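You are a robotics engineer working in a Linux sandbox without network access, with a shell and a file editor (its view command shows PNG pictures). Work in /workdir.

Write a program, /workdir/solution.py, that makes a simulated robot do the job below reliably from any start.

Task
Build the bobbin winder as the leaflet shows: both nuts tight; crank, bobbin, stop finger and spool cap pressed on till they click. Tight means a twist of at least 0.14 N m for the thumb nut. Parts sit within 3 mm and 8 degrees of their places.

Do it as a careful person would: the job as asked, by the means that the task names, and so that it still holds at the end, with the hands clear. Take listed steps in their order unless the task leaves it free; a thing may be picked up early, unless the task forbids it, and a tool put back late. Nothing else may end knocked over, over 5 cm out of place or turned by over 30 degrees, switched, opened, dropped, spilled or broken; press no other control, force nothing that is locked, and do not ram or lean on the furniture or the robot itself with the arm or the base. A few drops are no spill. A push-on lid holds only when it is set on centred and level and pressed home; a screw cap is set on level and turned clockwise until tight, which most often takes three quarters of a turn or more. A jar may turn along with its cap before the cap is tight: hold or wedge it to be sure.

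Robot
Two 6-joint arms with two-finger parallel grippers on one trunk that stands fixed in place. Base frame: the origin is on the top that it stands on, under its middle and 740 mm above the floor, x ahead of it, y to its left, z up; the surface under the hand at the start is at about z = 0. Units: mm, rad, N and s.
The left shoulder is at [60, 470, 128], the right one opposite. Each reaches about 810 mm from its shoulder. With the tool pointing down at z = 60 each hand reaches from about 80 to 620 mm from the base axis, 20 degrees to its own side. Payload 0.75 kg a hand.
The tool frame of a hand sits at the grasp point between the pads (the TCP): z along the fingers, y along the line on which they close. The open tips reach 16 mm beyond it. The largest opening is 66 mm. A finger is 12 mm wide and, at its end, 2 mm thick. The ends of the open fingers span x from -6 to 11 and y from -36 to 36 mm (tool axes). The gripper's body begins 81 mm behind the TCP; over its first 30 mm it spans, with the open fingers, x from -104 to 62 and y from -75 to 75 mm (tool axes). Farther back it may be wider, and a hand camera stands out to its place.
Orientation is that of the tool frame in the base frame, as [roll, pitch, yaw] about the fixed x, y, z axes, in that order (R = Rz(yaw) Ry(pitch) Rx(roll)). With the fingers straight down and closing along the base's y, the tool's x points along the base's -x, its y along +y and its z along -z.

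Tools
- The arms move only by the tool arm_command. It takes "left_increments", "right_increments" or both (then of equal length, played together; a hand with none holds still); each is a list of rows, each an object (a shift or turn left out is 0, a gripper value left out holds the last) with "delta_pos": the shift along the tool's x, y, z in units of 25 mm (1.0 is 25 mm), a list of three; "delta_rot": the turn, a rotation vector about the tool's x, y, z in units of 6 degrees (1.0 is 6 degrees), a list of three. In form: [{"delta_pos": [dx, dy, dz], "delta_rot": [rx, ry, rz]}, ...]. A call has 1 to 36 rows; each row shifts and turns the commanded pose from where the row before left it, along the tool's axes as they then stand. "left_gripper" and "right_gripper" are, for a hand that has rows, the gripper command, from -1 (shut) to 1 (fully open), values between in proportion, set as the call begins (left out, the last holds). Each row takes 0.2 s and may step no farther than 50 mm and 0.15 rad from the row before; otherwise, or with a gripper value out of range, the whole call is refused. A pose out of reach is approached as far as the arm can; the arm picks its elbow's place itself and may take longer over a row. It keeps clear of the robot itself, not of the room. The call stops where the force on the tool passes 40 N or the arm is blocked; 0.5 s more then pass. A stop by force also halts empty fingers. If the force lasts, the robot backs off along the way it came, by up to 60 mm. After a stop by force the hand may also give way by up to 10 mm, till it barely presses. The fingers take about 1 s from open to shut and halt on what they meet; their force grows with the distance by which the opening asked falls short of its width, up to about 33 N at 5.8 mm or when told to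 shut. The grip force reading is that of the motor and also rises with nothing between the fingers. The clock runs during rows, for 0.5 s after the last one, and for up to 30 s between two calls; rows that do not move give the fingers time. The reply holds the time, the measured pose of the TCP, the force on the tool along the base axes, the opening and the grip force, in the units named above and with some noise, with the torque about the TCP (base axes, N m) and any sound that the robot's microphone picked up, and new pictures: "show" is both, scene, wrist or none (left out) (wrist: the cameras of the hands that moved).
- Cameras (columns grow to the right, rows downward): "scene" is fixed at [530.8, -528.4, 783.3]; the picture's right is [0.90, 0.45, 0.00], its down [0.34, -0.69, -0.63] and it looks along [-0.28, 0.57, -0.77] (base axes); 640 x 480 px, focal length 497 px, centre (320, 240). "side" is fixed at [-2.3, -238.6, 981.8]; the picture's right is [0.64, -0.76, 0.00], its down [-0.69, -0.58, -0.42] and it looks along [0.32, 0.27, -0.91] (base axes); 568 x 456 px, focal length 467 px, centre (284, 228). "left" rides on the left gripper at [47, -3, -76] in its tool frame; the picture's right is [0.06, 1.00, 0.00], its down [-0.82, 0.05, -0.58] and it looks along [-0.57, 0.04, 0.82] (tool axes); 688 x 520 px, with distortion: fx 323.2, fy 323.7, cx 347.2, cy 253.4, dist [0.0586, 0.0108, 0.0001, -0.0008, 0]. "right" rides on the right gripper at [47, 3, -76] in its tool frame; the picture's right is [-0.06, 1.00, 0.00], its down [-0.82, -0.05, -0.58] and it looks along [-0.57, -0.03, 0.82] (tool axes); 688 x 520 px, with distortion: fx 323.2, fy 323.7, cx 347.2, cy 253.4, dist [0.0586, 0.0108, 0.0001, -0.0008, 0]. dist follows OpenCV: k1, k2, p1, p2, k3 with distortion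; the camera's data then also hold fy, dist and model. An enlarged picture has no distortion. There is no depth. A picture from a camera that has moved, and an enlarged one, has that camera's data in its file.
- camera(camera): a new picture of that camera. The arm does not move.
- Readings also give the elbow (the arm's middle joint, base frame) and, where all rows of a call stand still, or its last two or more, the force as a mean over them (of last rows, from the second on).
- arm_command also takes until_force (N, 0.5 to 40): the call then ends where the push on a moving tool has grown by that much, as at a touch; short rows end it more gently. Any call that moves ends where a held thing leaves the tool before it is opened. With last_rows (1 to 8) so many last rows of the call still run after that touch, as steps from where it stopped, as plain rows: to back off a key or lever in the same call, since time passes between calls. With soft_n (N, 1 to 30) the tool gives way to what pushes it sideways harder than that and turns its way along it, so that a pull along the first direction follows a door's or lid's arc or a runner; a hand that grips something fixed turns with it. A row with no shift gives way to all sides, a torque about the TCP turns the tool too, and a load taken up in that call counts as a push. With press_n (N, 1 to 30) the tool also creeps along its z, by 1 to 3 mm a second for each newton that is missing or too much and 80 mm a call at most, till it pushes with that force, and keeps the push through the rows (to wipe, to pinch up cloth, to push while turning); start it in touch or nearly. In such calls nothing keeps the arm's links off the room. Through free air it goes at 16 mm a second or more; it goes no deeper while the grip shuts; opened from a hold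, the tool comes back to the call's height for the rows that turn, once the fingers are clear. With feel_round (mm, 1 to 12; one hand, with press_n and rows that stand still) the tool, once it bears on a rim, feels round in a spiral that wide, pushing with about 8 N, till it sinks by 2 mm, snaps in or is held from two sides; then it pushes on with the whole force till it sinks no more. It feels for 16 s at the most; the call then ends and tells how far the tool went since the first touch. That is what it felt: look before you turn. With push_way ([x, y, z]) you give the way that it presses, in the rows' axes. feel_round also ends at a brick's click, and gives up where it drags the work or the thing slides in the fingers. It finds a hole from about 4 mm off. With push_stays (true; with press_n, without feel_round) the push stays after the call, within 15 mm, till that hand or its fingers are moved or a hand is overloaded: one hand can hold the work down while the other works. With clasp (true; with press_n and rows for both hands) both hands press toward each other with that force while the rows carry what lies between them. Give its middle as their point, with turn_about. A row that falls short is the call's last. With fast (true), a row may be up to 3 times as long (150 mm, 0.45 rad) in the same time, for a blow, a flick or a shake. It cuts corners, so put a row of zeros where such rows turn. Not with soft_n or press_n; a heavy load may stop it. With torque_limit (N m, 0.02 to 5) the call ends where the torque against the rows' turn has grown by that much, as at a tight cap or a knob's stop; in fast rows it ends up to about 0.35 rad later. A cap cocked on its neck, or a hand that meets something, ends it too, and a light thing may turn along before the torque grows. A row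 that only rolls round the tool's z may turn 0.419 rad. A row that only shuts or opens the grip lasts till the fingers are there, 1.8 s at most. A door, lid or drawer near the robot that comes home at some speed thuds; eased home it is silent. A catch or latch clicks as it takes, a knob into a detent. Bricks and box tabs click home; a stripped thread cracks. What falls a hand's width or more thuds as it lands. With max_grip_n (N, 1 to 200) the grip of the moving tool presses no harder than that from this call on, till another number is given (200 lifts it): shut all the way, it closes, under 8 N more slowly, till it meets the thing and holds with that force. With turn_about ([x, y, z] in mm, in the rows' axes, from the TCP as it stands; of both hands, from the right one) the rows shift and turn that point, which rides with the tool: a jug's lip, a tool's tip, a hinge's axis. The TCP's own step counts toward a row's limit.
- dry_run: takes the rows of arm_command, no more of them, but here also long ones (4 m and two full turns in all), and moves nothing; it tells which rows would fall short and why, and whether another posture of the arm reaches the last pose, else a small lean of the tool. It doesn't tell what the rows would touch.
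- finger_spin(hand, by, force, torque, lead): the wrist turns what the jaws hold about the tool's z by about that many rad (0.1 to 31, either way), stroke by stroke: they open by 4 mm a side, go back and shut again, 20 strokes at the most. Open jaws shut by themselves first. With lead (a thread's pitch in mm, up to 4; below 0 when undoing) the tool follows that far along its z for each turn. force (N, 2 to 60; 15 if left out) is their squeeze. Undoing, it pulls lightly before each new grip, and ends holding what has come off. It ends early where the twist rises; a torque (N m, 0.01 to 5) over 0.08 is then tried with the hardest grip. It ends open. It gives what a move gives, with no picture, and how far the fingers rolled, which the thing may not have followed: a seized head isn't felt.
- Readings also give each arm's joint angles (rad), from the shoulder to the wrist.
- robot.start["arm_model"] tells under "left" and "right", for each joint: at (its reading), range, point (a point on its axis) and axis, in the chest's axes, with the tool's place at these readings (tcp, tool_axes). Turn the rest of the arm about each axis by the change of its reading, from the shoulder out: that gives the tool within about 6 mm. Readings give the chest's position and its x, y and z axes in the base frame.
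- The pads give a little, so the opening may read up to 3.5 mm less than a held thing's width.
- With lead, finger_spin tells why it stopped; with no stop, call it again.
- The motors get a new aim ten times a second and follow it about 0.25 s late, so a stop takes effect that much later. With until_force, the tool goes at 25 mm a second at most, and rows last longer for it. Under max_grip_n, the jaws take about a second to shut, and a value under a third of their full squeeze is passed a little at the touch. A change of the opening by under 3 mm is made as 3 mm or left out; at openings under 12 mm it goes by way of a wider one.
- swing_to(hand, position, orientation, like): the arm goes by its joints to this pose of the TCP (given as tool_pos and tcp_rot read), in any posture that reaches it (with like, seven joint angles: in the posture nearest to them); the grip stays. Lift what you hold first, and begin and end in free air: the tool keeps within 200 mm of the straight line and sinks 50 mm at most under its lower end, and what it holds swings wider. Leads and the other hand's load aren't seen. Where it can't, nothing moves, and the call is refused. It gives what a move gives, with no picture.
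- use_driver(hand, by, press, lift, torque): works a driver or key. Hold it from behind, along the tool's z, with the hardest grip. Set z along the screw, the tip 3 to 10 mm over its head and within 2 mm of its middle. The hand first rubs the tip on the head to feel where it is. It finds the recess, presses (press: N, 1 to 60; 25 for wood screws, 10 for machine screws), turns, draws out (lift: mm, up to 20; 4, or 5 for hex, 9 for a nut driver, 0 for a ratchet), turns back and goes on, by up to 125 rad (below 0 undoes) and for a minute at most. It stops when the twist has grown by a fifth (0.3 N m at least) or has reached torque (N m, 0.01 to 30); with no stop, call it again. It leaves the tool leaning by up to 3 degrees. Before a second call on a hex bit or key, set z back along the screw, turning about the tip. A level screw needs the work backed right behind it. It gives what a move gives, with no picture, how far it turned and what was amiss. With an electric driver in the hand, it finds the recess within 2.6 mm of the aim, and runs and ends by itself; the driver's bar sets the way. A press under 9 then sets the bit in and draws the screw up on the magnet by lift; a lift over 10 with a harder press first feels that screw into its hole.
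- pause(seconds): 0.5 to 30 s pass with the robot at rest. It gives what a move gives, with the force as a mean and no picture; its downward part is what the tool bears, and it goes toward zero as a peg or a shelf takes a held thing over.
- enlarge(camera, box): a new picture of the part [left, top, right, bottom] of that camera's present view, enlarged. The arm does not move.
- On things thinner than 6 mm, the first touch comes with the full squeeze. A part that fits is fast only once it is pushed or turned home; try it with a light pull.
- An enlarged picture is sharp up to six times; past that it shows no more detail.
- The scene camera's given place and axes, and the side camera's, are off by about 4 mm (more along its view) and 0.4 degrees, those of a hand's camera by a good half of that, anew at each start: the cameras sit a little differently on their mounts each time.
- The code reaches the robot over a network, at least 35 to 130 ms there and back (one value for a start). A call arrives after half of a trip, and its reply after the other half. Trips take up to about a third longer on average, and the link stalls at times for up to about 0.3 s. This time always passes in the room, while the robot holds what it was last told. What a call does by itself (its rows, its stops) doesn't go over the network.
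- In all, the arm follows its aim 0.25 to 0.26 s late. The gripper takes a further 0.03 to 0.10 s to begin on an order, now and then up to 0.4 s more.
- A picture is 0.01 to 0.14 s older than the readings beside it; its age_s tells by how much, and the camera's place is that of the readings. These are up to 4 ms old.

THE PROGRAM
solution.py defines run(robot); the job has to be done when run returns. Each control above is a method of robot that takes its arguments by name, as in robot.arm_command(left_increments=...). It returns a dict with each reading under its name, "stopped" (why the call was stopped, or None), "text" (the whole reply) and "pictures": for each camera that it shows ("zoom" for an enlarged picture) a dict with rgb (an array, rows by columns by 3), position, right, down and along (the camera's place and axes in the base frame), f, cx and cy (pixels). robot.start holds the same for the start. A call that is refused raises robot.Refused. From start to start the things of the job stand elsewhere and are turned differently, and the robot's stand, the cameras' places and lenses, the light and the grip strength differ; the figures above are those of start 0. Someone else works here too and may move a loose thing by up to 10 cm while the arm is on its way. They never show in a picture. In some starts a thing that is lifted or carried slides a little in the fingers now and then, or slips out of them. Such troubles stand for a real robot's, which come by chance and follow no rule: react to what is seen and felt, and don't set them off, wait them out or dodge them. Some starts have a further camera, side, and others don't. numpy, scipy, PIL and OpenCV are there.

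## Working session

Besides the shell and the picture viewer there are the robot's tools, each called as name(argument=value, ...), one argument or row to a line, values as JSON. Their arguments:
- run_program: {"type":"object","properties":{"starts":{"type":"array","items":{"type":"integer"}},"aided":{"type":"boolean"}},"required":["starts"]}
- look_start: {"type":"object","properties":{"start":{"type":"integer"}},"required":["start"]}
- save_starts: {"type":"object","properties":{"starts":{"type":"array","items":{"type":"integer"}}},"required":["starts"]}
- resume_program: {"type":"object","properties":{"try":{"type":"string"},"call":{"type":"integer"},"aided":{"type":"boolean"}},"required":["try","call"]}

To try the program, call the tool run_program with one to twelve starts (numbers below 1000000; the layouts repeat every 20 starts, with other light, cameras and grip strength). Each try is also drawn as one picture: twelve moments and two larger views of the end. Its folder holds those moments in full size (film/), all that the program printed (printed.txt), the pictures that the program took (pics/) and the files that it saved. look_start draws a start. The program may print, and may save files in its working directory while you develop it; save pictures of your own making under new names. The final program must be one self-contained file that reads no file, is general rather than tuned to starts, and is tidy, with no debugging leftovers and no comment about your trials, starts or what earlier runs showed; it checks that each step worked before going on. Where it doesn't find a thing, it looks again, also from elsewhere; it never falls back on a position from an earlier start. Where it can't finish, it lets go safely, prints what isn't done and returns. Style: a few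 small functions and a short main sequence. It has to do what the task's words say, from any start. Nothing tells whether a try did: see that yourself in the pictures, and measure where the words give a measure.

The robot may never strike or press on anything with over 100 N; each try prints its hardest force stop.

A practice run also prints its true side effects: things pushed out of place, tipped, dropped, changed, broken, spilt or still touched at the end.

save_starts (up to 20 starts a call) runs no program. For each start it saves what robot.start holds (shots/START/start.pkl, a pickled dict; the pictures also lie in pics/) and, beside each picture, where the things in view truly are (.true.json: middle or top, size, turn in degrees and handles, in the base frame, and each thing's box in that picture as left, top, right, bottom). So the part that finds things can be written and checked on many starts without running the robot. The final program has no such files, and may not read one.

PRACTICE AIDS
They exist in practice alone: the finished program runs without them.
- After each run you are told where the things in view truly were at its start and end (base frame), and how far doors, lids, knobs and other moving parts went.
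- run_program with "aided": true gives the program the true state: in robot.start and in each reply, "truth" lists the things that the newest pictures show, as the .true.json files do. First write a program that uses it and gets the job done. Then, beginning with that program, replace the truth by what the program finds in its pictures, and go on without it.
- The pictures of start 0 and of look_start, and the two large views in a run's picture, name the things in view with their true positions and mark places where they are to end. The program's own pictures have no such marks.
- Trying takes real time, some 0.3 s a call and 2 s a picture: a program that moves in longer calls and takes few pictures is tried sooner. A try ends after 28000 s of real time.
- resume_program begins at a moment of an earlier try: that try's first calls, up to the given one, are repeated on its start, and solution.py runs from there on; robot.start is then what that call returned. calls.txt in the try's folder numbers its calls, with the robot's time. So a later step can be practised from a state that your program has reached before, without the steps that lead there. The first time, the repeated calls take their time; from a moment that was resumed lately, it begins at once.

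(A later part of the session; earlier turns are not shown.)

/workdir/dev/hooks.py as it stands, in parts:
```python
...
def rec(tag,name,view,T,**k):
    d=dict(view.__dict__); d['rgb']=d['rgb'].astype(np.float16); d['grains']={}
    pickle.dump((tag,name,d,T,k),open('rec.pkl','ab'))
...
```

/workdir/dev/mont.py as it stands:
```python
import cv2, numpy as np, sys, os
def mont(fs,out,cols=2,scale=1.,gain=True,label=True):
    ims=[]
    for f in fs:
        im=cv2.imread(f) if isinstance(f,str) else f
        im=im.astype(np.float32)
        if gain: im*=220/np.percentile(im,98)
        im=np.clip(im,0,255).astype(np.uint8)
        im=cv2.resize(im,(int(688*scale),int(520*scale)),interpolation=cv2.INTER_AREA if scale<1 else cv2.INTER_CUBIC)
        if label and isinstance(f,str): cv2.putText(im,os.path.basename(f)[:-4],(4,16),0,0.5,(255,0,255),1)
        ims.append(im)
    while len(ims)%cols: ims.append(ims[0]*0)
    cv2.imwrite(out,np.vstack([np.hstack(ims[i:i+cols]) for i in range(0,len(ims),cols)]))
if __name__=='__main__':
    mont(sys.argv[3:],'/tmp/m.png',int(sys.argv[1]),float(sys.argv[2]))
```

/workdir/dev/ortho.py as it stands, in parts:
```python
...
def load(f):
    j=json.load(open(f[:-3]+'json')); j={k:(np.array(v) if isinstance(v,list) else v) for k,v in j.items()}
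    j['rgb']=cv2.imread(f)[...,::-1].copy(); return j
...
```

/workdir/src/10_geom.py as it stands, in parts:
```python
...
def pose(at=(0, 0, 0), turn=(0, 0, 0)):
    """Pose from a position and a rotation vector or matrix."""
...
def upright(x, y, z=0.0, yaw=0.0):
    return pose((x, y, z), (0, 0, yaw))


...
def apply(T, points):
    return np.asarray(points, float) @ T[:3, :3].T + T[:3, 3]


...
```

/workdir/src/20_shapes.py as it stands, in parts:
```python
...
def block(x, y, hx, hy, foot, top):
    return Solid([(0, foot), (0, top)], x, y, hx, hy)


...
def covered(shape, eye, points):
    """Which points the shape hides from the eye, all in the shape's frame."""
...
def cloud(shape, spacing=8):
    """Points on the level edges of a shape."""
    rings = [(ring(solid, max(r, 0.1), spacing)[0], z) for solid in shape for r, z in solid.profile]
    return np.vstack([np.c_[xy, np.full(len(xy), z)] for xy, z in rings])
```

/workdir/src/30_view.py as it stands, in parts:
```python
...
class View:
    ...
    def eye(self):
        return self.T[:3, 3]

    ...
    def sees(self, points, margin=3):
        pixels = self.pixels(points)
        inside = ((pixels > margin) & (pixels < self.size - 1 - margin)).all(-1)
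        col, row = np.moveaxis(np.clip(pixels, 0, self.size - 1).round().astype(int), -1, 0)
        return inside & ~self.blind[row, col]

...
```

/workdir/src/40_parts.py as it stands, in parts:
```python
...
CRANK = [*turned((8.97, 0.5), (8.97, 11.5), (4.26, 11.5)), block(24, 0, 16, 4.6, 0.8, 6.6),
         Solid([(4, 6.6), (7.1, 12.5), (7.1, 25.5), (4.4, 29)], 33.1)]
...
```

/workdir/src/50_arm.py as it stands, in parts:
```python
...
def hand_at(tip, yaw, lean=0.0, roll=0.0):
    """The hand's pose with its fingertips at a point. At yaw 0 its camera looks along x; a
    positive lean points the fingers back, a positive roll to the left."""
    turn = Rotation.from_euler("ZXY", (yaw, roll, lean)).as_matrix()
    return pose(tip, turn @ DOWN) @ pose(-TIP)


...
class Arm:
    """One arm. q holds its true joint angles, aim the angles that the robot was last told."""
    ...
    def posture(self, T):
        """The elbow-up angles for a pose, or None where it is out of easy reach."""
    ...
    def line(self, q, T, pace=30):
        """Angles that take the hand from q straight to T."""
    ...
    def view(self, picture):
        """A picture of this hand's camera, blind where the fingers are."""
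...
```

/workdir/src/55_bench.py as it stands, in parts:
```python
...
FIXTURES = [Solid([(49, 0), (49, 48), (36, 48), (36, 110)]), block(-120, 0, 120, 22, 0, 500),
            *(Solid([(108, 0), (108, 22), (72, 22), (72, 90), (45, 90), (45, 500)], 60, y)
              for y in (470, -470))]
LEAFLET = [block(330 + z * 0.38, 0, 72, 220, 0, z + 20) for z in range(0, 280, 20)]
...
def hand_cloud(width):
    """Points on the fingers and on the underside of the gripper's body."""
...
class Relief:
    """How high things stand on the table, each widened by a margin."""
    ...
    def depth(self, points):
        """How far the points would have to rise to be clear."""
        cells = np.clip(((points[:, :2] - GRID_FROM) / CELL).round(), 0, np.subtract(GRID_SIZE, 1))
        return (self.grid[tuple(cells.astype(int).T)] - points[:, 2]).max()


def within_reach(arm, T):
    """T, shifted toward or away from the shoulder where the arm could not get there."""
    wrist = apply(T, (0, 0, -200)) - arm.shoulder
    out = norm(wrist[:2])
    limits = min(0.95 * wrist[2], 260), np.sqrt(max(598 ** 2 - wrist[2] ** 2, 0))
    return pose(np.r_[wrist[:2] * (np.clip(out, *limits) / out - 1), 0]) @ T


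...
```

run_program(
  starts=[0,1,2],
  aided=true,
)

```text
start 0: the program crashed; ended at 315 s after 221 calls; force stops 0; side effects: none; picture: runs/028_start0/film.png
truly, at the start (base frame, mm): drive wheel middle [409.0, -213.0, 24.0], turned -56.0 degrees; idler hub middle [338.0, 364.0, 7.0], turned 83.0 degrees; rubber tyre middle [362.0, 229.0, 5.0], turned -157.0 degrees; spindle middle [430.0, 352.0, 23.0], turned 24.0 degrees; bridge plate middle [338.0, -53.0, 16.0], turned -100.0 degrees; spool pin middle [296.0, 150.0, 49.0], turned -89.0 degrees; felt pad middle [294.0, 254.0, 20.0], turned -89.0 degrees; thread spool middle [203.0, 394.0, 26.0], turned -97.0 degrees; thread guide middle [295.0, 202.0, 32.0], turned -89.0 degrees; thumb nut middle [481.0, -251.0, 7.0], turned 100.0 degrees; thumb nut middle [266.0, -340.0, 7.0], turned 145.0 degrees; crank middle [185.0, -277.0, 8.0], turned 6.0 degrees; bobbin middle [325.0, 68.0, 6.0], turned 76.0 degrees; stop finger middle [277.0, -193.0, 6.0], turned -72.0 degrees; spool cap middle [59.0, -181.0, 6.0], turned -130.0 degrees; pin rest middle [295.0, 202.0, 13.0], turned -89.0 degrees
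truly, at the end (base frame, mm): drive wheel middle [409.0, -213.0, 24.0], turned -56.0 degrees; idler hub middle [338.0, 364.0, 7.0], turned 83.0 degrees; rubber tyre middle [362.0, 229.0, 5.0], turned -157.0 degrees; spindle middle [430.0, 352.0, 23.0], turned 24.0 degrees; bridge plate middle [338.0, -53.0, 16.0], turned -100.0 degrees; spool pin middle [238.0, 75.0, 57.0], turned -89.0 degrees; felt pad middle [238.0, 75.0, 32.0], turned -105.0 degrees; thread spool middle [238.0, 75.0, 60.0], turned -134.0 degrees; thread guide middle [252.0, 42.0, 40.0], turned -89.0 degrees; thumb nut middle [481.0, -251.0, 7.0], turned 100.0 degrees; thumb nut middle [266.0, -340.0, 7.0], turned 145.0 degrees; crank middle [185.0, -277.0, 8.0], turned 6.0 degrees; bobbin middle [325.0, 68.0, 6.0], turned 76.0 degrees; stop finger middle [277.0, -193.0, 6.0], turned -72.0 degrees; spool cap middle [238.0, 76.0, 93.0], turned -148.0 degrees; winder base middle [220.0, -20.0, 29.0], turned -90.0 degrees
Traceback (most recent call last):
  File "solution.py", line 1381, in run
    if not part.fitted: one(b,part); checkpoint(b,str(i)); log('REAL',time.time()-T0,'cpu',time.process_time())
                        ~~~^^^^^^^^
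  File "solution.py", line 1371, in one
    mount(b,part,plan,held); part.fitted=True; tell(b,arm,part)
    ~~~~~^^^^^^^^^^^^^^^^^^
  File "solution.py", line 1265, in mount
    push_home(arm, part, seat)
    ~~~~~~~~~^^^^^^^^^^^^^^^^^
  File "solution.py", line 1232, in push_home
    arm.go(lifted(arm.hand, 35), pace=6, free=False)
    ~~~~~~^^^^^^^^^^^^^^^^^^^^^^^^^^^^^^^^^^^^^^^^^^
  File "solution.py", line 653, in go
    path += self.line(path[-1], T, pace)
            ~~~~~~~~~^^^^^^^^^^^^^^^^^^^
  File "solution.py", line 642, in line
    raise Trouble("out of reach")
devmod.Trouble: out of reach

start 1: the program ran to its end; ended at 359 s after 257 calls; force stops 0; side effects: none; picture: runs/028_start1/film.png
truly, at the start (base frame, mm): drive wheel middle [405.0, -365.0, 24.0], turned -83.0 degrees; idler hub middle [133.0, 292.0, 7.0], turned 68.0 degrees; rubber tyre middle [193.0, 203.0, 5.0], turned -76.0 degrees; spindle middle [443.0, 161.0, 23.0], turned -126.0 degrees; bridge plate middle [366.0, 75.0, 16.0], turned -87.0 degrees; spool pin middle [347.0, 249.0, 49.0], turned -85.0 degrees; felt pad middle [338.0, 353.0, 20.0], turned -85.0 degrees; thread spool middle [440.0, 272.0, 26.0], turned -18.0 degrees; thread guide middle [342.0, 301.0, 32.0], turned -85.0 degrees; thumb nut middle [106.0, -140.0, 7.0], turned 42.0 degrees; thumb nut middle [427.0, -126.0, 7.0], turned 151.0 degrees; crank middle [459.0, -54.0, 8.0], turned -8.0 degrees; bobbin middle [467.0, -3.0, 6.0], turned -31.0 degrees; stop finger middle [242.0, -160.0, 6.0], turned -108.0 degrees; spool cap middle [331.0, -250.0, 6.0], turned -41.0 degrees; bridge rest middle [366.0, 76.0, 6.0], turned -87.0 degrees
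truly, at the end (base frame, mm): drive wheel middle [405.0, -365.0, 24.0], turned -83.0 degrees; idler hub middle [133.0, 292.0, 7.0], turned 68.0 degrees; rubber tyre middle [193.0, 203.0, 5.0], turned -76.0 degrees; spindle middle [443.0, 161.0, 23.0], turned -126.0 degrees; bridge plate middle [366.0, 75.0, 16.0], turned -87.0 degrees; spool pin middle [288.0, 125.0, 57.0], turned -97.0 degrees; felt pad middle [288.0, 125.0, 32.0], turned -120.0 degrees; thread spool middle [288.0, 125.0, 60.0], turned -105.0 degrees; thread guide middle [302.0, 92.0, 40.0], turned -88.0 degrees; thumb nut middle [106.0, -140.0, 7.0], turned 42.0 degrees; thumb nut middle [427.0, -126.0, 7.0], turned 151.0 degrees; crank middle [459.0, -54.0, 8.0], turned -8.0 degrees; bobbin middle [467.0, -3.0, 6.0], turned -31.0 degrees; stop finger middle [242.0, -160.0, 6.0], turned -108.0 degrees; spool cap middle [288.0, 125.0, 93.0], turned 16.0 degrees; winder base middle [270.0, 30.0, 29.0], turned -90.0 degrees

start 2: the program ran to its end; ended at 388 s after 272 calls; force stops 0; side effects: none; picture: runs/028_start2/film.png
truly, at the start (base frame, mm): drive wheel middle [424.0, -408.0, 24.0], turned 165.0 degrees; idler hub middle [377.0, -52.0, 7.0], turned 179.0 degrees; rubber tyre middle [429.0, -37.0, 5.0], turned -53.0 degrees; spindle middle [290.0, 199.0, 23.0], turned -159.0 degrees; bridge plate middle [372.0, -198.0, 16.0], turned -64.0 degrees; spool pin middle [357.0, 37.0, 49.0], turned -89.0 degrees; felt pad middle [356.0, 141.0, 20.0], turned -89.0 degrees; thread spool middle [252.0, 136.0, 26.0], turned 23.0 degrees; thread guide middle [356.0, 89.0, 32.0], turned -89.0 degrees; thumb nut middle [199.0, -506.0, 7.0], turned 75.0 degrees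; thumb nut middle [106.0, -160.0, 7.0], turned 3.0 degrees; crank middle [329.0, -433.0, 8.0], turned -150.0 degrees; bobbin middle [184.0, 230.0, 6.0], turned -6.0 degrees; stop finger middle [227.0, -334.0, 6.0], turned -83.0 degrees; spool cap middle [256.0, -420.0, 6.0], turned -151.0 degrees; pin rest middle [356.0, 89.0, 13.0], turned -89.0 degrees
truly, at the end (base frame, mm): drive wheel middle [424.0, -408.0, 24.0], turned 165.0 degrees; idler hub middle [377.0, -52.0, 7.0], turned 179.0 degrees; rubber tyre middle [429.0, -37.0, 5.0], turned -53.0 degrees; spindle middle [290.0, 199.0, 23.0], turned -159.0 degrees; bridge plate middle [372.0, -198.0, 16.0], turned -64.0 degrees; spool pin middle [238.0, -25.0, 57.0], turned -109.0 degrees; felt pad middle [238.0, -25.0, 32.0], turned -120.0 degrees; thread spool middle [238.0, -25.0, 60.0], turned 15.0 degrees; thread guide middle [252.0, -58.0, 40.0], turned -89.0 degrees; thumb nut middle [199.0, -506.0, 7.0], turned 75.0 degrees; thumb nut middle [106.0, -160.0, 7.0], turned 3.0 degrees; crank middle [329.0, -433.0, 8.0], turned -150.0 degrees; bobbin middle [184.0, 230.0, 6.0], turned -6.0 degrees; stop finger middle [227.0, -334.0, 6.0], turned -83.0 degrees; spool cap middle [238.0, -25.0, 93.0], turned -106.0 degrees; winder base middle [220.0, -120.0, 29.0], turned -90.0 degrees
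```

```bash
cd /workdir; for d in runs/028*; do echo == $d; cat $d/log.txt | grep -v "sink left\|hover z\|press z" | cut -c1-170; tail -3 $d/printed.txt; done
```

```text
== runs/028_start0
START 07:38:41
base [220.1  -17.78] 0.42659949180446 {'name': 'winder base', 'centre': [220.0, -20.0, 29.0], 'size': [250.0, 104.0, 58.0], 'yaw': -90.0, 'tilt': 0, 'foot_top_z': [0.0, 5
CHECKPOINT cal 36 clock 75.0
REAL 55.98417615890503 cpu 8.212163788
PLAN thread guide left 0.3s seated yaw 1 0 lean -0
thread guide seen 41 [ 0.4   2.22 -3.45 -0.48 -0.11  1.95] score 0.54 share 0.59
  grasp [-1.15 -0.9   0.25 -0.36 -0.09 -0.42] width 4.8
  held 50 [-1.   -0.23 -0.75  1.56  0.31  2.32] tilt 2.1 share 0.66 pinch [ 0.37  0.47 10.69]
  held 54 [ 0.67  0.04 -0.34 -0.09  0.62  0.27] tilt 0.5 share 0.73 pinch [ 0.74  0.47 10.36]
  base 55 [ 0.24 -0.25 -0.6   0.14  0.06 -0.1 ] share 0.81
   engage 62 [ 0.6   0.25 -2.91  0.08 -0.09  0.12] F [-1.8  7.3  2.6] w 4.8
   down lead 14.0 63 [  1.08  -0.24 -13.72  -0.05  -0.07   0.16] F [ 2.4 -1.3  4. ] w 4.8
  base 68 [-0.09 -0.2  -0.6   0.02  0.03  0.02] share 0.77
  inspect 69 [ 0.19  0.52 -2.28 -0.02  0.93  4.38] score 0.46 share 0.64
  truth [252.0, 42.0, 40.0] [16.0, 64.0] 0 -89.0
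  truth [220.0, -20.0, 29.0] [0.0, 58.0] 0 -90.0
CHECKPOINT 10 70 clock 115.2
REAL 93.68963599205017 cpu 10.753315528
PLAN spool pin left 0.7s seated yaw 301 300 lean -0
spool pin seen 75 [-0.59  0.16 -0.74  0.16  0.11 -0.  ] score 0.64 share 0.81
  grasp [ 0.58 -1.45 -0.26 -0.25  0.01  0.02] width 4.8
  held 84 [ 2.52 -0.59  0.77  0.6   2.6  -0.  ] tilt 2.9 share 0.56 pinch [ 4.3  -0.03 11.77]
  held 88 [-3.42  0.48 -0.63 -0.39 -2.78  0.  ] tilt 3.3 share 0.79 pinch [ 3.55  0.08 11.08]
  base 89 [-0.35 -0.4  -0.86 -0.3  -0.15  0.07] share 0.72
   engage 95 [-0.18 -0.11 -3.32  0.21  0.23 -0.25] F [-1.8  4.8  0.9] w 4.8
   down lead 13.5 96 [  0.23  -0.23 -13.52   0.04   0.03  -0.05] F [ 1.3 -1.8 11. ] w 4.8
  base 101 [ 0.22  0.07 -1.27 -0.39 -0.06 -0.08] share 0.70
  inspect 102 [ 0.11 -0.31  1.14  0.   -0.25 -0.  ] score 0.73 share 0.85
  truth [238.0, 75.0, 57.0] [16.0, 98.0] 0 -89.0
  truth [220.0, -20.0, 29.0] [0.0, 58.0] 0 -90.0
CHECKPOINT 11 103 clock 152.6
REAL 132.95745420455933 cpu 13.767150132
PLAN felt pad left 0.4s seated yaw 316 300 lean -0
felt pad seen 108 [ 0.09 -1.16 -1.74 -0.29 -0.22 -0.  ] score 0.93 share 0.84
  grasp [ 1.51 -0.61  1.17 -0.42 -0.32  0.18] width 32.6
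  held 116 [-0.99  0.08  0.15  0.02 -0.23 -0.  ] tilt 0.6 share 0.81 pinch [ 3.35  0.07 12.47]
  held 120 [ 0.24 -0.02 -0.66  0.15  2.86  0.  ] tilt 3.3 share 0.80 pinch [ 3.49  0.06 11.81]
  base 121 [-0.17  0.06 -0.56  0.01 -0.09  0.07] share 0.73
  mate spool pin [ 0.02 -0.03  0.01] share 0.79
   engage 125 [-0.27 -0.25 -4.44  0.22  0.39  0.12] F [-2.   3.6  1.1] w 32.6
   down lead 68.5 126 [ -0.52  -0.84 -67.97   0.15  -0.04   0.05] F [ 0.7 -1.1  6.3] w 32.9
  base 131 [ 0.33 -0.32 -1.17 -0.29  0.13 -0.17] share 0.70
  inspect 132 [-0.09  0.09  0.83  0.09 -0.18  0.  ] score 0.92 share 0.86
  truth [238.0, 75.0, 32.0] [30.0, 34.0] 0 -105.0
  truth [220.0, -20.0, 29.0] [0.0, 58.0] 0 -90.0
CHECKPOINT 12 133 clock 191.3
REAL 181.28474187850952 cpu 17.24759422
PLAN thread spool left 0.8s seated yaw 338 300 lean -0
thread spool seen 138 [ 0.05  2.06 -1.38 -0.15 -0.44 -0.  ] score 0.86 share 0.78
  grasp [ 0.33 -1.23  0.51 -0.42 -0.47 -0.22] width 28.1
  held 146 [-0.39 -0.1   0.34  0.22 -0.32  0.  ] tilt 0.8 share 0.78 pinch [ 3.43  0.04 12.  ]
  held 150 [ 0.75  0.   -0.26 -0.03  0.68 -0.  ] tilt 1.4 share 0.74 pinch [ 3.69  0.02 11.74]
  base 151 [ 0.02  0.77 -0.66 -0.35 -0.12  0.02] share 0.76
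  mate spool pin [ 0.01 -0.05  0.02] share 0.81
   engage 157 [-1.18  1.19 -4.92  0.9   0.15 -0.33] F [-2.7  5.6  0. ] w 28.1
   down lead 64.5 158 [  0.46   0.32 -64.52  -0.04   0.16   0.33] F [ 0.9 -2.7 14. ] w 28.1
  base 163 [ 0.13 -0.74 -1.1  -0.57  0.25 -0.04] share 0.69
  inspect 164 [ 0.59  0.62  1.07  0.48 -0.36  0.  ] score 0.94 share 0.79
  truth [239.0, 75.0, 60.0] [34.0, 86.0] 0 -134.0
  truth [220.0, -20.0, 29.0] [0.0, 58.0] 0 -90.0
CHECKPOINT 13 165 clock 234.1
REAL 232.97521257400513 cpu 21.629133517
PLAN spool cap right 1.6s seated yaw 95 75 lean 9
spool cap seen 172 [ 1.2   1.79  1.07 -0.06  0.11  0.  ] score 0.81 share 0.86
  grasp [-2.12  0.61 -0.92  0.13  0.12  0.18] width 17.8
  held 182 [-0.5  -0.09  0.7  -0.04 -0.13  0.  ] tilt 0.1 share 0.87 pinch [ 2.9  -0.09 10.86]
  held 186 [-0.05 -0.01  0.16  0.04  0.03 -0.  ] tilt 1.6 share 0.84 pinch [ 2.85 -0.09 11.01]
  base 187 [-0.57  0.1  -1.91  0.13  0.7   0.29] share 0.69
  mate spool pin [0.08 0.19 0.03] share 0.77
   engage 202 [ 0.23  1.01 -2.96 -0.06 -0.1   0.1 ] F [ 0.3  0.2 -0.3] w 17.8
   down lead 12.5 203 [-1.64  0.59 -9.56  0.16  0.01  0.05] F [ 7.8 18.9  3.2] w 17.8
   call 212 arm_command | clock: 301.9 / right joints allow a turn about the tool's z of: [2.967, -2.967] / heard: snap
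  File "solution.py", line 642, in line
    raise Trouble("out of reach")
devmod.Trouble: out of reach
== runs/028_start1
START 07:38:40
base [266.64  31.24] 0.570329935944444 {'name': 'winder base', 'centre': [270.0, 30.0, 29.0], 'size': [250.0, 104.0, 58.0], 'yaw': -90.0, 'tilt': 0, 'foot_top_z': [0.0, 5
CHECKPOINT cal 36 clock 74.3
REAL 56.316627979278564 cpu 9.102010584
PLAN thread guide left 0.3s seated yaw 5 0 lean -0
thread guide seen 41 [-1.91  1.54 -2.16 -0.51 -0.15  2.15] score 0.54 share 0.59
  grasp [-0.42  0.28 -0.38  0.08 -0.21 -0.71] width 5.0
  held 50 [-1.15 -0.78 -0.67  1.82 -0.04  0.76] tilt 2.3 share 0.58 pinch [ 1.21  0.08 10.16]
  held 54 [ 0.34  0.73 -0.29 -0.86  0.32  1.47] tilt 1.4 share 0.71 pinch [1.39 0.4  9.87]
  base 55 [ 0.21 -0.22 -0.66  0.21  0.01 -0.1 ] share 0.80
   engage 63 [-0.77 -0.06 -0.55  0.31  0.24  0.12] F [-0.9  2.9 10.8] w 5.0
  held 68 [ 0.39 -0.05 -1.09  0.01  0.14  0.12] tilt 0.3 share 0.70 pinch [1.71 0.36 8.78]
  base 69 [ 0.04 -0.07 -0.68  0.22  0.09  0.01] share 0.80
   engage 74 [ 0.32  0.51 -4.48  0.4  -0.21  0.07] F [0.5 2.8 2.7] w 5.0
   down lead 14.0 75 [  0.78  -0.4  -13.55  -0.07   0.05  -0.12] F [ 0.5 -1.9 11.7] w 5.0
  base 80 [ 0.3   0.22 -0.35  0.09 -0.02 -0.01] share 0.76
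  inspect 81 [ 0.25 -0.2  -0.7  -0.35  0.43  3.31] score 0.53 share 0.65
  truth [302.0, 92.0, 40.0] [16.0, 64.0] 0 -88.0
CHECKPOINT 10 82 clock 128.1
REAL 109.7748339176178 cpu 12.671379116
PLAN spool pin left 1.0s seated yaw 320 300 lean -0
spool pin seen 87 [-1.94  1.86 -0.71  0.04 -0.03  0.  ] score 0.65 share 0.77
  grasp [ 0.58  0.14 -0.88 -0.16  0.28  0.5 ] width 4.6
  held 96 [ 2.13 -0.8   0.9   0.78  2.3   0.  ] tilt 2.3 share 0.57 pinch [ 2.96 -0.08 11.27]
  held 100 [-0.04  0.2   0.39 -0.18  0.18  0.  ] tilt 0.6 share 0.66 pinch [ 2.75 -0.05 11.67]
  base 101 [ 0.61 -0.53 -0.63 -0.37 -0.3   0.06] share 0.74
   engage 108 [-1.39  1.09 -2.9   0.36  0.09  0.25] F [-1.5  0.9  6.1] w 4.6
   down lead 13.5 109 [ -0.7    0.41 -14.89   0.35   0.14  -0.13] F [-0.5 -1.5  6.1] w 4.6
  base 114 [ 0.32 -0.32 -1.33 -0.95 -0.16 -0.07] share 0.71
  inspect 115 [ 0.13  0.2   1.12  0.53  0.02 -0.  ] score 0.76 share 0.83
  truth [288.0, 125.0, 57.0] [16.0, 98.0] 0 -103.0
CHECKPOINT 11 116 clock 167.3
REAL 149.08847761154175 cpu 15.998846673
PLAN felt pad left 0.8s seated yaw 335 300 lean -0
felt pad seen 121 [-1.98  1.47 -1.51 -0.13 -0.3   0.  ] score 0.92 share 0.83
  grasp [ 1.28 -0.52  0.33 -0.09 -0.51 -0.06] width 33.7
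  held 129 [-0.16 -0.03 -0.76  0.02  2.78  0.  ] tilt 2.4 share 0.82 pinch [ 3.93 -0.02 10.73]
  held 133 [ 0.09 -0.01 -0.13  0.15  0.2   0.  ] tilt 0.1 share 0.81 pinch [ 4.01 -0.03 10.6 ]
  base 134 [-0.49  0.62 -0.61 -0.3   0.05  0.06] share 0.71
  mate spool pin [ 0.05 -0.04  0.  ] share 0.78
   engage 138 [-0.36  0.23 -5.28  0.4   0.26  0.17] F [-3.6  5.6  0. ] w 33.7
   down lead 68.5 139 [  0.11  -0.29 -68.43  -0.03  -0.02  -0.56] F [ 0.5 -1.5  9. ] w 34.0
  base 144 [ 0.35 -0.86 -1.53 -0.38  0.11 -0.04] share 0.69
  inspect 145 [ 0.38 -0.01  1.08  0.12 -0.35  0.  ] score 0.92 share 0.85
  truth [289.0, 125.0, 32.0] [30.0, 34.0] 0 -120.0
CHECKPOINT 12 146 clock 207.5
REAL 197.97580313682556 cpu 19.961768973
PLAN thread spool left 1.0s seated yaw 327 300 lean -0
thread spool seen 151 [  1.8 -11.   -3.    0.    0.    0. ] score 0.04 share 0.00
TROUBLE the thread spool is not where it was
PLAN thread spool left 0.7s seated yaw 27 300 lean -0
thread spool seen 159 [-2.48  1.42 -2.    0.19 -0.44 -0.  ] score 0.87 share 0.74
  grasp [ 0.71 -0.29 -0.08 -0.35 -0.11  0.7 ] width 28.1
  held 167 [-1.33 -0.1  -0.42  0.17 -0.39 -0.  ] tilt 0.9 share 0.77 pinch [ 2.13 -0.01 10.7 ]
  held 171 [ 0.86 -0.05 -0.39 -0.04  0.74  0.  ] tilt 0.9 share 0.76 pinch [ 2.46 -0.09 10.31]
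  base 172 [-0.4   0.68 -0.34 -0.23 -0.4  -0.31] share 0.75
  mate spool pin [-0.09  0.09  0.02] share 0.78
   engage 176 [-0.5   0.18 -4.22  0.16  0.29 -0.14] F [-1.7  3.2  1.1] w 28.1
   down lead 64.5 177 [ -0.07   0.96 -64.62   0.18   0.14   0.56] F [ 0.1 -1.6  8.8] w 28.1
  base 182 [ 0.46 -0.29 -1.27 -0.9   0.03  0.13] share 0.67
  inspect 183 [ 0.68  0.46  1.37  0.76 -0.31 -0.  ] score 0.94 share 0.79
  truth [289.0, 125.0, 60.0] [34.0, 86.0] 0 -105.0
CHECKPOINT 13 184 clock 257.7
REAL 253.94887852668762 cpu 25.463308334
PLAN spool cap right 4.5s [160.  20.   0.] yaw 34 75 lean -0
spool cap seen 191 [-0.5   1.59 -1.07 -0.06  0.22  0.  ] score 0.81 share 0.84
  grasp [-1.61 -0.44 -0.28  0.28  0.21 -0.59] width 17.8
  held 202 [-0.13 -0.09  0.41 -0.04  0.13 -0.  ] tilt 0.4 share 0.88 pinch [ 0.97 -0.06 11.32]
  held 206 [-0.08 -0.01  0.14 -0.02 -0.07  0.  ] tilt 0.5 share 0.84 pinch [ 0.9  -0.08 11.46]
  set down [ 0.07  0.87  0.05 -0.18 -0.15  0.07] [ -2.5 -11.8   7.1]
  truth [165.0, 21.0, 6.0] [0.0, 12.0] 0 -1.0
  truth [270.0, 30.0, 29.0] [0.0, 58.0] 0 -90.0
PLAN spool cap left 0.8s seated yaw 285 300 lean -0
spool cap seen 220 [ 1.2   1.   -0.51 -0.04 -0.05  0.  ] score 0.86 share 0.81
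  grasp [-0.05 -0.53 -0.54 -0.08 -0.16  0.09] width 17.8
  held 228 [ 0.02 -0.07 -0.26  0.07  0.21  0.  ] tilt 0.3 share 0.87 pinch [ 3.21 -0.04 10.4 ]
  held 232 [ 0.05 -0.03 -0.07  0.1   0.1   0.  ] tilt 0.3 share 0.85 pinch [ 3.24 -0.05 10.33]
  base 233 [ 0.42  0.87 -0.61 -0.45  0.16 -0.16] share 0.69
  mate spool pin [0.4  0.13 0.01] share 0.77
   engage 238 [-0.33  0.37 -3.57  0.43 -0.02 -0.37] F [-3.1  3.4  1.7] w 17.8
   down lead 12.5 239 [ -0.12  -0.97 -10.21  -0.44  -0.02   0.04] F [ 1.5 -2.9 10.1] w 17.8
   call 250 arm_command | clock: 352.3 / left joints allow a turn about the tool's z of: [2.967, -2.967] / heard: snap
  base 255 [-0.11 -0.05 -1.05 -0.68 -0.14  0.15] share 0.70
  inspect 256 [-0.54 -0.53  2.21  0.43 -0.04 -0.  ] score 0.88 share 0.80
  truth [288.0, 125.0, 93.0] [87.0, 99.0] 0 16.0
  truth [270.0, 30.0, 29.0] [0.0, 58.0] 0 -90.0
CHECKPOINT 14 257 clock 358.5
REAL 366.7436172962189 cpu 34.784015671
== runs/028_start2
START 07:38:41
base [ 230.88 -119.55] 0.5860334621100117 {'name': 'winder base', 'centre': [220.0, -120.0, 29.0], 'size': [250.0, 104.0, 58.0], 'yaw': -90.0, 'tilt': 0, 'foot_top_z': [0
CHECKPOINT cal 30 clock 66.5
REAL 48.64293646812439 cpu 7.303900064
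PLAN thread guide left 0.3s seated yaw 1 0 lean -0
thread guide seen 35 [ 6.74  3.01  1.43 -0.66 -0.08  1.87] score 0.54 share 0.63
  grasp [-0.27 -0.47 -1.92  0.13 -0.21 -0.46] width 4.9
  held 45 [-0.67 -0.44 -0.17  1.4  -1.25  1.86] tilt 2.4 share 0.69 pinch [2.35 0.24 9.11]
  held 49 [-0.02  0.29  0.52 -0.43  0.46  0.59] tilt 1.3 share 0.74 pinch [2.11 0.32 9.63]
  base 50 [-0.47  0.94 -0.94  0.1   0.25 -0.15] share 0.81
   engage 56 [-0.58 -0.45  1.11 -0.14  0.25  0.17] F [-3.1 12.3  3.7] w 4.9
  held 61 [-0.26 -0.05  0.56  0.15  0.07  0.03] tilt 0.1 share 0.74 pinch [ 1.81  0.34 10.18]
  base 62 [ 0.06  0.11 -1.43  0.    0.19 -0.03] share 0.78
   engage 68 [-0.15 -0.41 -6.22  0.2   0.63  0.37] F [-1.4  1.1  2.7] w 4.9
   down lead 14.0 69 [  0.43  -0.77 -11.53  -0.18   0.03   0.05] F [  6.7 -18.2   2. ] w 4.9
  base 74 [ 0.17 -0.42 -0.63 -0.06  0.19 -0.02] share 0.79
  inspect 75 [ 0.09 -0.13 -0.69 -0.35  0.52  1.73] score 0.51 share 0.68
  truth [252.0, -58.0, 40.0] [16.0, 64.0] 0 -89.0
  truth [220.0, -120.0, 29.0] [0.0, 58.0] 0 -90.0
CHECKPOINT 10 76 clock 124.1
REAL 106.81421732902527 cpu 10.822808383
PLAN spool pin left 0.8s seated yaw 301 285 lean -0
spool pin seen 81 [ 7.9   2.55 -1.57 -0.02  0.11 -0.  ] score 0.61 share 0.79
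  grasp [-0.79 -1.01  0.56 -0.12 -0.43  0.16] width 4.6
  held 90 [ 1.64  0.63  0.7  -0.68  1.98  0.  ] tilt 2.2 share 0.62 pinch [ 2.96  0.   12.49]
  held 94 [-2.55 -0.11 -0.08  0.17 -1.85 -0.  ] tilt 2.2 share 0.79 pinch [ 2.18  0.06 12.37]
  base 95 [-1.21 -1.11 -1.26 -0.54  0.23  0.04] share 0.79
   engage 106 [-0.75  0.63  0.    0.19  0.29 -0.34] F [ 0.9 -5.3 12.8] w 4.6
  held 111 [ 0.8  -0.14 -0.08  0.13  0.83  0.  ] tilt 1.6 share 0.82 pinch [ 2.19  0.05 12.3 ]
  base 112 [ 0.06  0.32 -1.3  -0.52  0.22  0.01] share 0.78
   engage 119 [-0.27  0.48 -0.06  0.39 -0.27  0.07] F [-2.1  9.   4. ] w 4.6
  held 124 [ 1.61  0.01 -0.42 -0.01  1.44  0.  ] tilt 2.1 share 0.83 pinch [ 2.42  0.05 11.93]
  base 125 [ 0.08 -0.44 -1.53 -0.73  0.15  0.  ] share 0.76
   engage 134 [-0.29  1.02 -4.85  0.53 -0.36  0.13] F [1.1 0.6 2.7] w 4.6
   down lead 13.5 135 [  0.28  -0.69 -13.36  -0.27  -0.06   0.21] F [ 1.9 -7.7 11.7] w 4.6
  base 140 [ 0.03  0.12 -0.86 -0.35  0.25 -0.  ] share 0.70
  inspect 141 [-0.02  0.13  0.01  0.18 -0.19  0.  ] score 0.72 share 0.82
  truth [238.0, -25.0, 57.0] [16.0, 98.0] 0 -106.0
  truth [220.0, -120.0, 29.0] [0.0, 58.0] 0 -90.0
CHECKPOINT 11 142 clock 207.0
REAL 192.19252634048462 cpu 15.494795513
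PLAN felt pad left 0.9s seated yaw 316 285 lean -0
felt pad seen 147 [ 6.12  1.76 -1.98 -0.18 -0.24  0.  ] score 0.88 share 0.84
  grasp [-0.06 -0.62 -1.18  0.12 -0.24 -0.54] width 32.7
  held 157 [-0.82 -0.    0.06  0.05 -0.73 -0.  ] tilt 0.9 share 0.83 pinch [ 2.31  0.02 10.07]
  held 161 [ 0.31 -0.01 -0.75  0.18  3.07  0.  ] tilt 3.7 share 0.81 pinch [2.52 0.01 9.33]
  base 162 [ 0.4   0.5  -1.48 -0.29  0.18  0.06] share 0.78
  mate spool pin [-0.01 -0.    0.01] share 0.79
   engage 170 [-2.1   1.09  0.05  0.42 -0.   -0.  ] F [-3.2 10.3  4.2] w 32.7
  held 175 [ 0.06  0.   -0.22 -0.11  0.2   0.  ] tilt 0.8 share 0.81 pinch [2.57 0.01 9.11]
  base 176 [-0.23 -0.04 -0.98 -0.1   0.18  0.06] share 0.74
  mate spool pin [-0.02 -0.03 -0.  ] share 0.80
   engage 182 [-0.87  0.89 -5.2   0.74  0.01  0.02] F [-0.2  2.2  1.3] w 32.7
   down lead 68.5 183 [ -0.35   0.2  -67.95   0.24   0.25  -0.06] F [ 1.3 -4.   9.7] w 32.7
  base 188 [ 0.07 -1.43 -2.59 -0.52  0.29 -0.15] share 0.73
  inspect 189 [-0.17  0.73  1.69 -0.07 -0.35 -0.  ] score 0.90 share 0.86
  truth [238.0, -25.0, 32.0] [30.0, 34.0] 0 -120.0
  truth [220.0, -120.0, 29.0] [0.0, 58.0] 0 -90.0
CHECKPOINT 12 190 clock 273.2
REAL 284.4986672401428 cpu 20.358517969
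PLAN thread spool left 1.5s seated yaw 293 285 lean -0
thread spool seen 195 [ 5.08 -0.37 -2.05 -0.55 -0.16  0.  ] score 0.85 share 0.76
  grasp [-0.28 -0.94  0.47  0.49  0.09 -0.11] width 28.9
  held 207 [-0.65 -0.03 -0.49  0.03 -0.11 -0.  ] tilt 0.8 share 0.78 pinch [ 2.79  0.   11.2 ]
  held 211 [ 0.33 -0.02 -0.05 -0.    0.31  0.  ] tilt 0.4 share 0.75 pinch [ 2.9  -0.02 11.15]
  base 212 [ 0.22  1.77 -1.19 -0.49  0.12 -0.09] share 0.81
  mate spool pin [-0.07  0.15  0.01] share 0.78
   engage 218 [-2.02  2.42 -4.86  1.01  0.1  -0.46] F [-3.5 10.9 -2.5] w 28.9
   down lead 64.5 219 [ -0.96   0.06 -64.2    0.11   0.38   0.24] F [ 1.4 -4.3 10.2] w 28.9
  base 224 [-0.59 -0.98 -1.81 -0.45  0.12  0.12] share 0.70
  inspect 225 [-0.23 -0.03  1.42  0.27 -0.08  0.  ] score 0.93 share 0.80
  truth [238.0, -26.0, 60.0] [34.0, 86.0] 0 15.0
  truth [220.0, -120.0, 29.0] [0.0, 58.0] 0 -90.0
CHECKPOINT 13 226 clock 323.5
REAL 339.17553329467773 cpu 25.062534557
PLAN spool cap right 0.6s seated yaw 14 60 lean -0
spool cap seen 233 [14.82  0.9   0.87  0.15  0.11  0.  ] score 0.40 share 0.82
  grasp [-0.67  0.94 -0.35  0.21  0.45 -0.79] width 17.9
  held 243 [-0.05 -0.1   0.04  0.02  0.01  0.  ] tilt 0.2 share 0.87 pinch [ 2.13 -0.07 10.9 ]
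  held 247 [-0.08 -0.01  0.22 -0.    0.01 -0.  ] tilt 0.5 share 0.86 pinch [ 2.06 -0.07 11.12]
  base 248 [ 0.21  0.48 -1.21  0.73 -0.36  0.34] share 0.69
  mate spool pin [0.4  0.42 0.02] share 0.79
   engage 254 [-1.06 -1.69 -5.64 -1.08  0.26 -0.48] F [-0.3  0.6  2.9] w 17.9
   down lead 12.5 255 [ 0.76  0.49 -9.54  0.16  0.04 -0.32] F [ 4.9 10.9  3. ] w 17.9
   call 265 arm_command | clock: 380.7 / right joints allow a turn about the tool's z of: [2.793, -3.142] / heard: snap
  base 270 [ 0.92  1.16 -1.14 -0.3   0.05 -0.33] share 0.75
  inspect 271 [-0.31 -0.33  2.14  0.28 -0.04  0.  ] score 0.81 share 0.85
  truth [238.0, -25.0, 93.0] [87.0, 99.0] 0 -106.0
  truth [220.0, -120.0, 29.0] [0.0, 58.0] 0 -90.0
CHECKPOINT 14 272 clock 387.5
REAL 424.5255937576294 cpu 28.825486624
```

```bash
cd /workdir && python3 dev/mont.py 3 0.66 runs/028_start0/041_seen.jpg runs/028_start0/054_held.jpg runs/028_start0/069_insp.jpg runs/028_start0/084_held.jpg runs/028_start0/088_held.jpg runs/026_start0/729_insp.jpg
```

```text
(no output)
```

View /tmp/m.png

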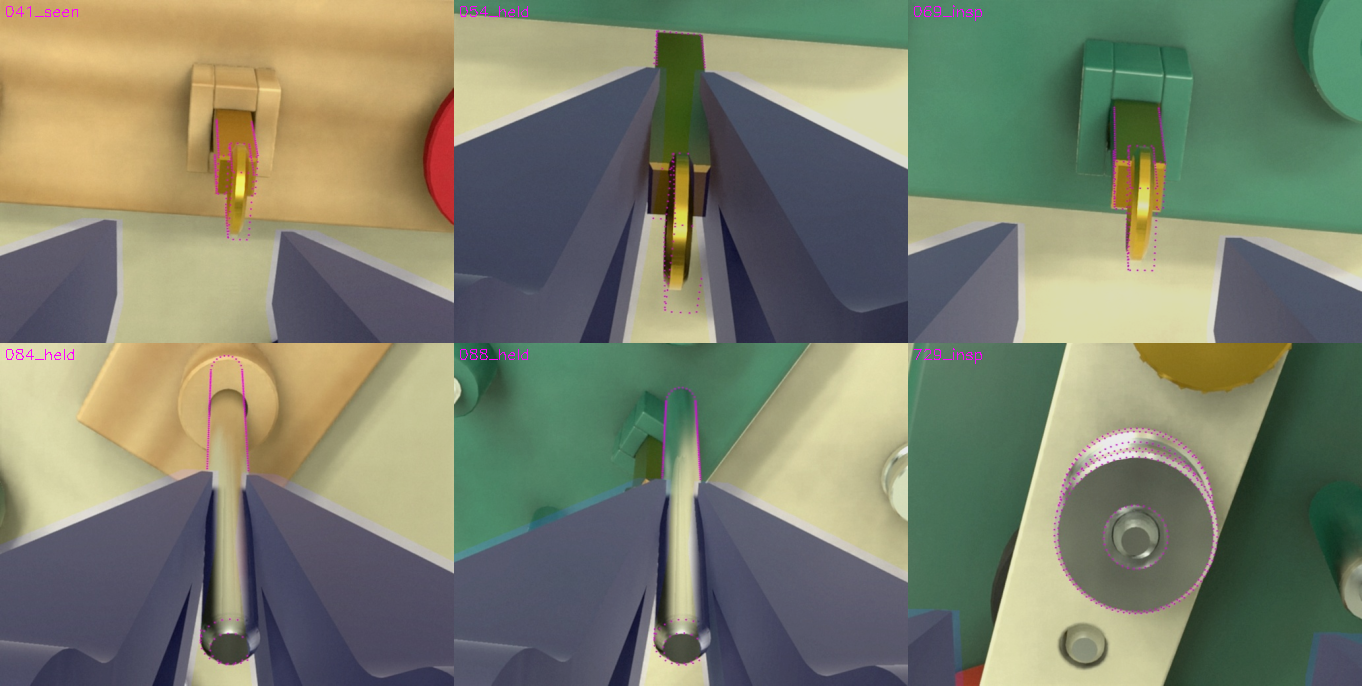

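```bash
cd /workdir && cat dev/lib.py && cat > /tmp/p.py <<'E'
import pickle,numpy as np,cv2
t=pickle.load(open('/workdir/dev/truth20.pkl','rb'))
L=list(t.values()) if isinstance(t,dict) else t
im=np.full((330,700,3),255,np.uint8)
def px(x,y): return int(350-y*.55),int(320-x*.55)
names=set()
for l in L:
    for x in l:
        names.add(x['name']); c=x['centre']
        col=(0,160,0) if x['name']=='winder base' else (255,0,0) if x['name'] in('bridge plate','spool pin','felt pad','thread guide') else (0,0,255)
        if 'rest' not in x['name']: cv2.circle(im,px(*c[:2]),2,col,-1)
for y in(470,-470): cv2.circle(im,px(60,y),59,0)
cv2.circle(im,px(0,0),27,0)
for x in range(0,600,100): cv2.line(im,px(x,-620),px(x,620),(200,200,200))
for y in range(-600,601,100): cv2.line(im,px(0,y),px(580,y),(200,200,200))
print(names)
tiles=[]
for s in range(20):
    d=pickle.load(open(f'/workdir/shots/{s}/start.pkl','rb'))
    m=d['arm_model']['left']; print(s,np.round(np.array(m['point'][1])+d['chest position']),end=' ')
    tiles.append(cv2.resize(d['pictures']['left']['rgb'][...,::-1],(175,132),interpolation=cv2.INTER_AREA))
g=np.vstack([np.hstack(tiles[i:i+4]) for i in range(0,20,4)])
cv2.imwrite('/tmp/m.png',np.vstack([im,g]))
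E
python3 /tmp/p.py
```

```text
import glob as _g, sys, pickle, os, time
for _f in sorted(_g.glob('/workdir/src/*.py')): exec(compile(open(_f).read(),_f,'exec'))
np.set_printoptions(precision=2, suppress=True, linewidth=200)
DEG=np.array([1,1,1,57.3,57.3,57.3])
def overlay(view,rowsets,scale=1,box=None,gamma=.8):
    im=(255*np.clip(view.rgb/190,0,1)**gamma).astype(np.uint8)[...,::-1].copy()
    im[view.blind,0]=np.minimum(im[view.blind,0].astype(int)+50,255)
    o=np.zeros(2)
    if box is not None: im=im[max(box[1],0):box[3],max(box[0],0):box[2]]; o=np.maximum(box[:2],0)
    im=cv2.resize(im,None,fx=scale,fy=scale,interpolation=cv2.INTER_CUBIC)
    for rows,col in zip(rowsets,[(255,0,255),(0,255,255),(255,255,0),(0,0,255)]*9):
        for p in view.pixels(rows[:,:3]): cv2.circle(im,tuple((((p-o+.5)*scale-.5)*16).astype(int)),11,col,-1,cv2.LINE_AA,4)
    return im
{'rubber tyre', 'bridge plate', 'bridge rest', 'winder base', 'drive wheel', 'bobbin', 'idler hub', 'thread spool', 'thread guide', 'crank', 'spindle', 'stop finger', 'spool cap', 'pin rest', 'felt pad', 'spool pin', 'thumb nut'}
0 [ 60. 470. 128.] 1 [ 60. 470. 128.] 2 [ 60. 470. 128.] 3 [ 60. 470. 128.] 4 [ 60. 470. 128.] 5 [ 60. 470. 128.] 6 [ 60. 470. 128.] 7 [ 60. 470. 128.] 8 [ 60. 470. 128.] 9 [ 60. 470. 128.] 10 [ 60. 470. 128.] 11 [ 60. 470. 128.] 12 [ 60. 470. 128.] 13 [ 60. 470. 128.] 14 [ 60. 470. 128.] 15 [ 60. 470. 128.] 16 [ 60. 470. 128.] 17 [ 60. 470. 128.] 18 [ 60. 470. 128.] 19 [ 60. 470. 128.] 
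```

View /tmp/m.png

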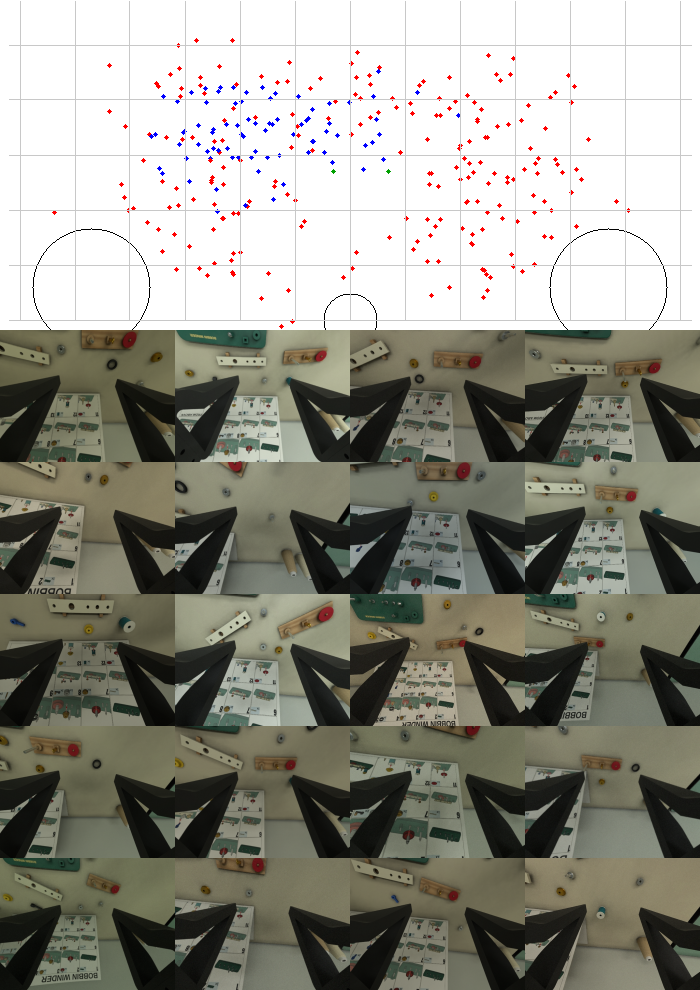

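```bash
cd /workdir && cat > dev/cover.py <<'E'
exec(open('dev/lib.py').read())
class R: start=pickle.load(open('shots/0/start.pkl','rb'))
arm=Arm(R,'left'); pic=R.start['pictures']['left']; rd=arm.read; view=arm.view(pic); arm.read=rd
P=np.array([(x,y,0.) for x in range(-40,541,15) for y in range(-30,571,15)])
keep=(norm(P[:,:2]-(60,470),axis=1)>112)&(norm(P[:,:2],axis=1)>55)&~((P[:,0]<0)&(abs(P[:,1])<30))&(norm(P[:,:2]-(60,470),axis=1)<660)&~((P[:,0]<30)&(P[:,1]>300))
P=P[keep]
rel=Relief([(FIXTURES,np.eye(4))]+[(LEAFLET,upright(170,y)) for y in(-120,30)]+[([block(250,0,400,700,0,115)],np.eye(4))],20); pts=hand_cloud(66)
C=[]
for x in range(100,461,40):
  for y in range(60,561,50):
    for z in(170,220,260):
      for yaw in(0,.8,1.57,2.3,-.8,-1.57,-2.3):
        for lean in(-.2,0,.25,.5):
            T=hand_at((x,y,z),yaw,lean)
            if norm(within_reach(arm,T)-T)>.1 or rel.depth(apply(T,pts))>-10: continue
            view.T=T@arm.mount; d=P-view.eye
            ok=(norm(d,axis=1)<470)&(-d[:,2]/norm(d,axis=1)>.66)
            for o in((28,0,0),(-28,0,0),(0,28,0),(0,-28,0),(0,0,52)): ok&=view.sees(P+o)
            ok&=~covered(FIXTURES,view.eye,P)
            if ok.sum()>150: C.append(((x,y,z,yaw,lean),ok,T))
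print(len(C),len(P))
good={}
def easy(i):
    if i not in good:
        q=arm.posture(C[i][2]); good[i]=q is not None and abs(q[3])<.8 and q[1]>-.45 and q[2]>.5
    return good[i]
M=np.array([c[1] for c in C])
def greedy(n,have,ban=()):
    ch=[]
    def best(rest):
        left=~(have|M[rest].any(0)) if rest else ~have
        for i in np.argsort(-(M[:,left].sum(1)+M.sum(1)*.02)):
            if i not in ban and easy(i): return i
    for k in range(n): ch.append(best(ch))
    for it in range(4):
        for k in range(n): ch[k]=best(ch[:k]+ch[k+1:])
    return ch
for n in(4,5,6):
    ch=greedy(n,np.zeros(len(P),bool)); cov=M[ch].any(0); print(n,cov.mean(),[C[i][0] for i in ch]); 
    if n>4: print(P[~cov][::3,:2].astype(int).tolist())
E
time python3 dev/cover.py
```

```text
5044 1346
4 0.987369985141159 [(260, 210, 260, 0.8, 0.5), (260, 160, 260, 0, 0.5), (300, 510, 220, 0, 0.5), (100, 60, 260, 0, 0.5)]
5 0.9977711738484398 [(260, 210, 260, 0.8, 0.5), (260, 160, 260, 0, 0.5), (300, 510, 220, 0, 0.5), (100, 110, 260, 0, 0.5), (260, 110, 260, 1.57, 0.5)]
[[125, 570]]
6 1.0 [(260, 210, 260, 0.8, 0.5), (260, 160, 260, 0, 0.5), (300, 510, 220, 0, 0.5), (100, 160, 260, 0, 0.5), (260, 110, 260, 1.57, 0.5), (260, 310, 260, -2.3, 0.5)]
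[]
real	0m20.376s
user	0m20.347s
sys	0m0.104s
```

```bash
cd /workdir && python3 - <<'E'
exec(open('dev/lib.py').read())
def recs(f):
    with open(f,'rb') as h:
        while True:
            try: yield pickle.load(h)
            except EOFError: return
for tag,name,d,T,k in recs('runs/027_start0/rec.pkl'):
    if tag=='seen' and name=='crank':
        y=np.arctan2(T[1,0],T[0,0]); A=upright(0,0,0,-y)@pose(-T[:3,3]*(1,1,0))@T; print(A, Rotation.from_matrix(A[:3,:3]).as_euler('xyz',degrees=True), apply(A,cloud(CRANK,1))[:,2].min())
E
python3 - <<'E'
import pickle
t=pickle.load(open('/workdir/dev/truth20.pkl','rb'))
L=list(t.values()) if isinstance(t,dict) else t
print([(x['tilt'],x['centre'][2],x['foot_top_z']) for l in L for x in l if x['name']=='crank'][:6])
E
```

```text
[[ 1.    0.1   0.    0.  ]
 [-0.    0.03 -1.    0.  ]
 [-0.1   0.99  0.03 10.77]
 [ 0.    0.    0.    1.  ]] [88.1   5.52  0.  ] 0.9104779147868189
[[ 1.   -0.    0.01  0.  ]
 [ 0.    1.    0.01  0.  ]
 [-0.01 -0.01  1.    0.39]
 [ 0.    0.    0.    1.  ]] [-0.72  0.39  0.  ] 0.7640713672598032
[(87, 8.0, [-3.0, 20.0]), (87, 8.0, [-3.0, 20.0]), (87, 8.0, [-3.0, 20.0]), (87, 8.0, [-3.0, 20.0]), (87, 8.0, [-3.0, 20.0]), (87, 8.0, [-3.0, 20.0])]
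```

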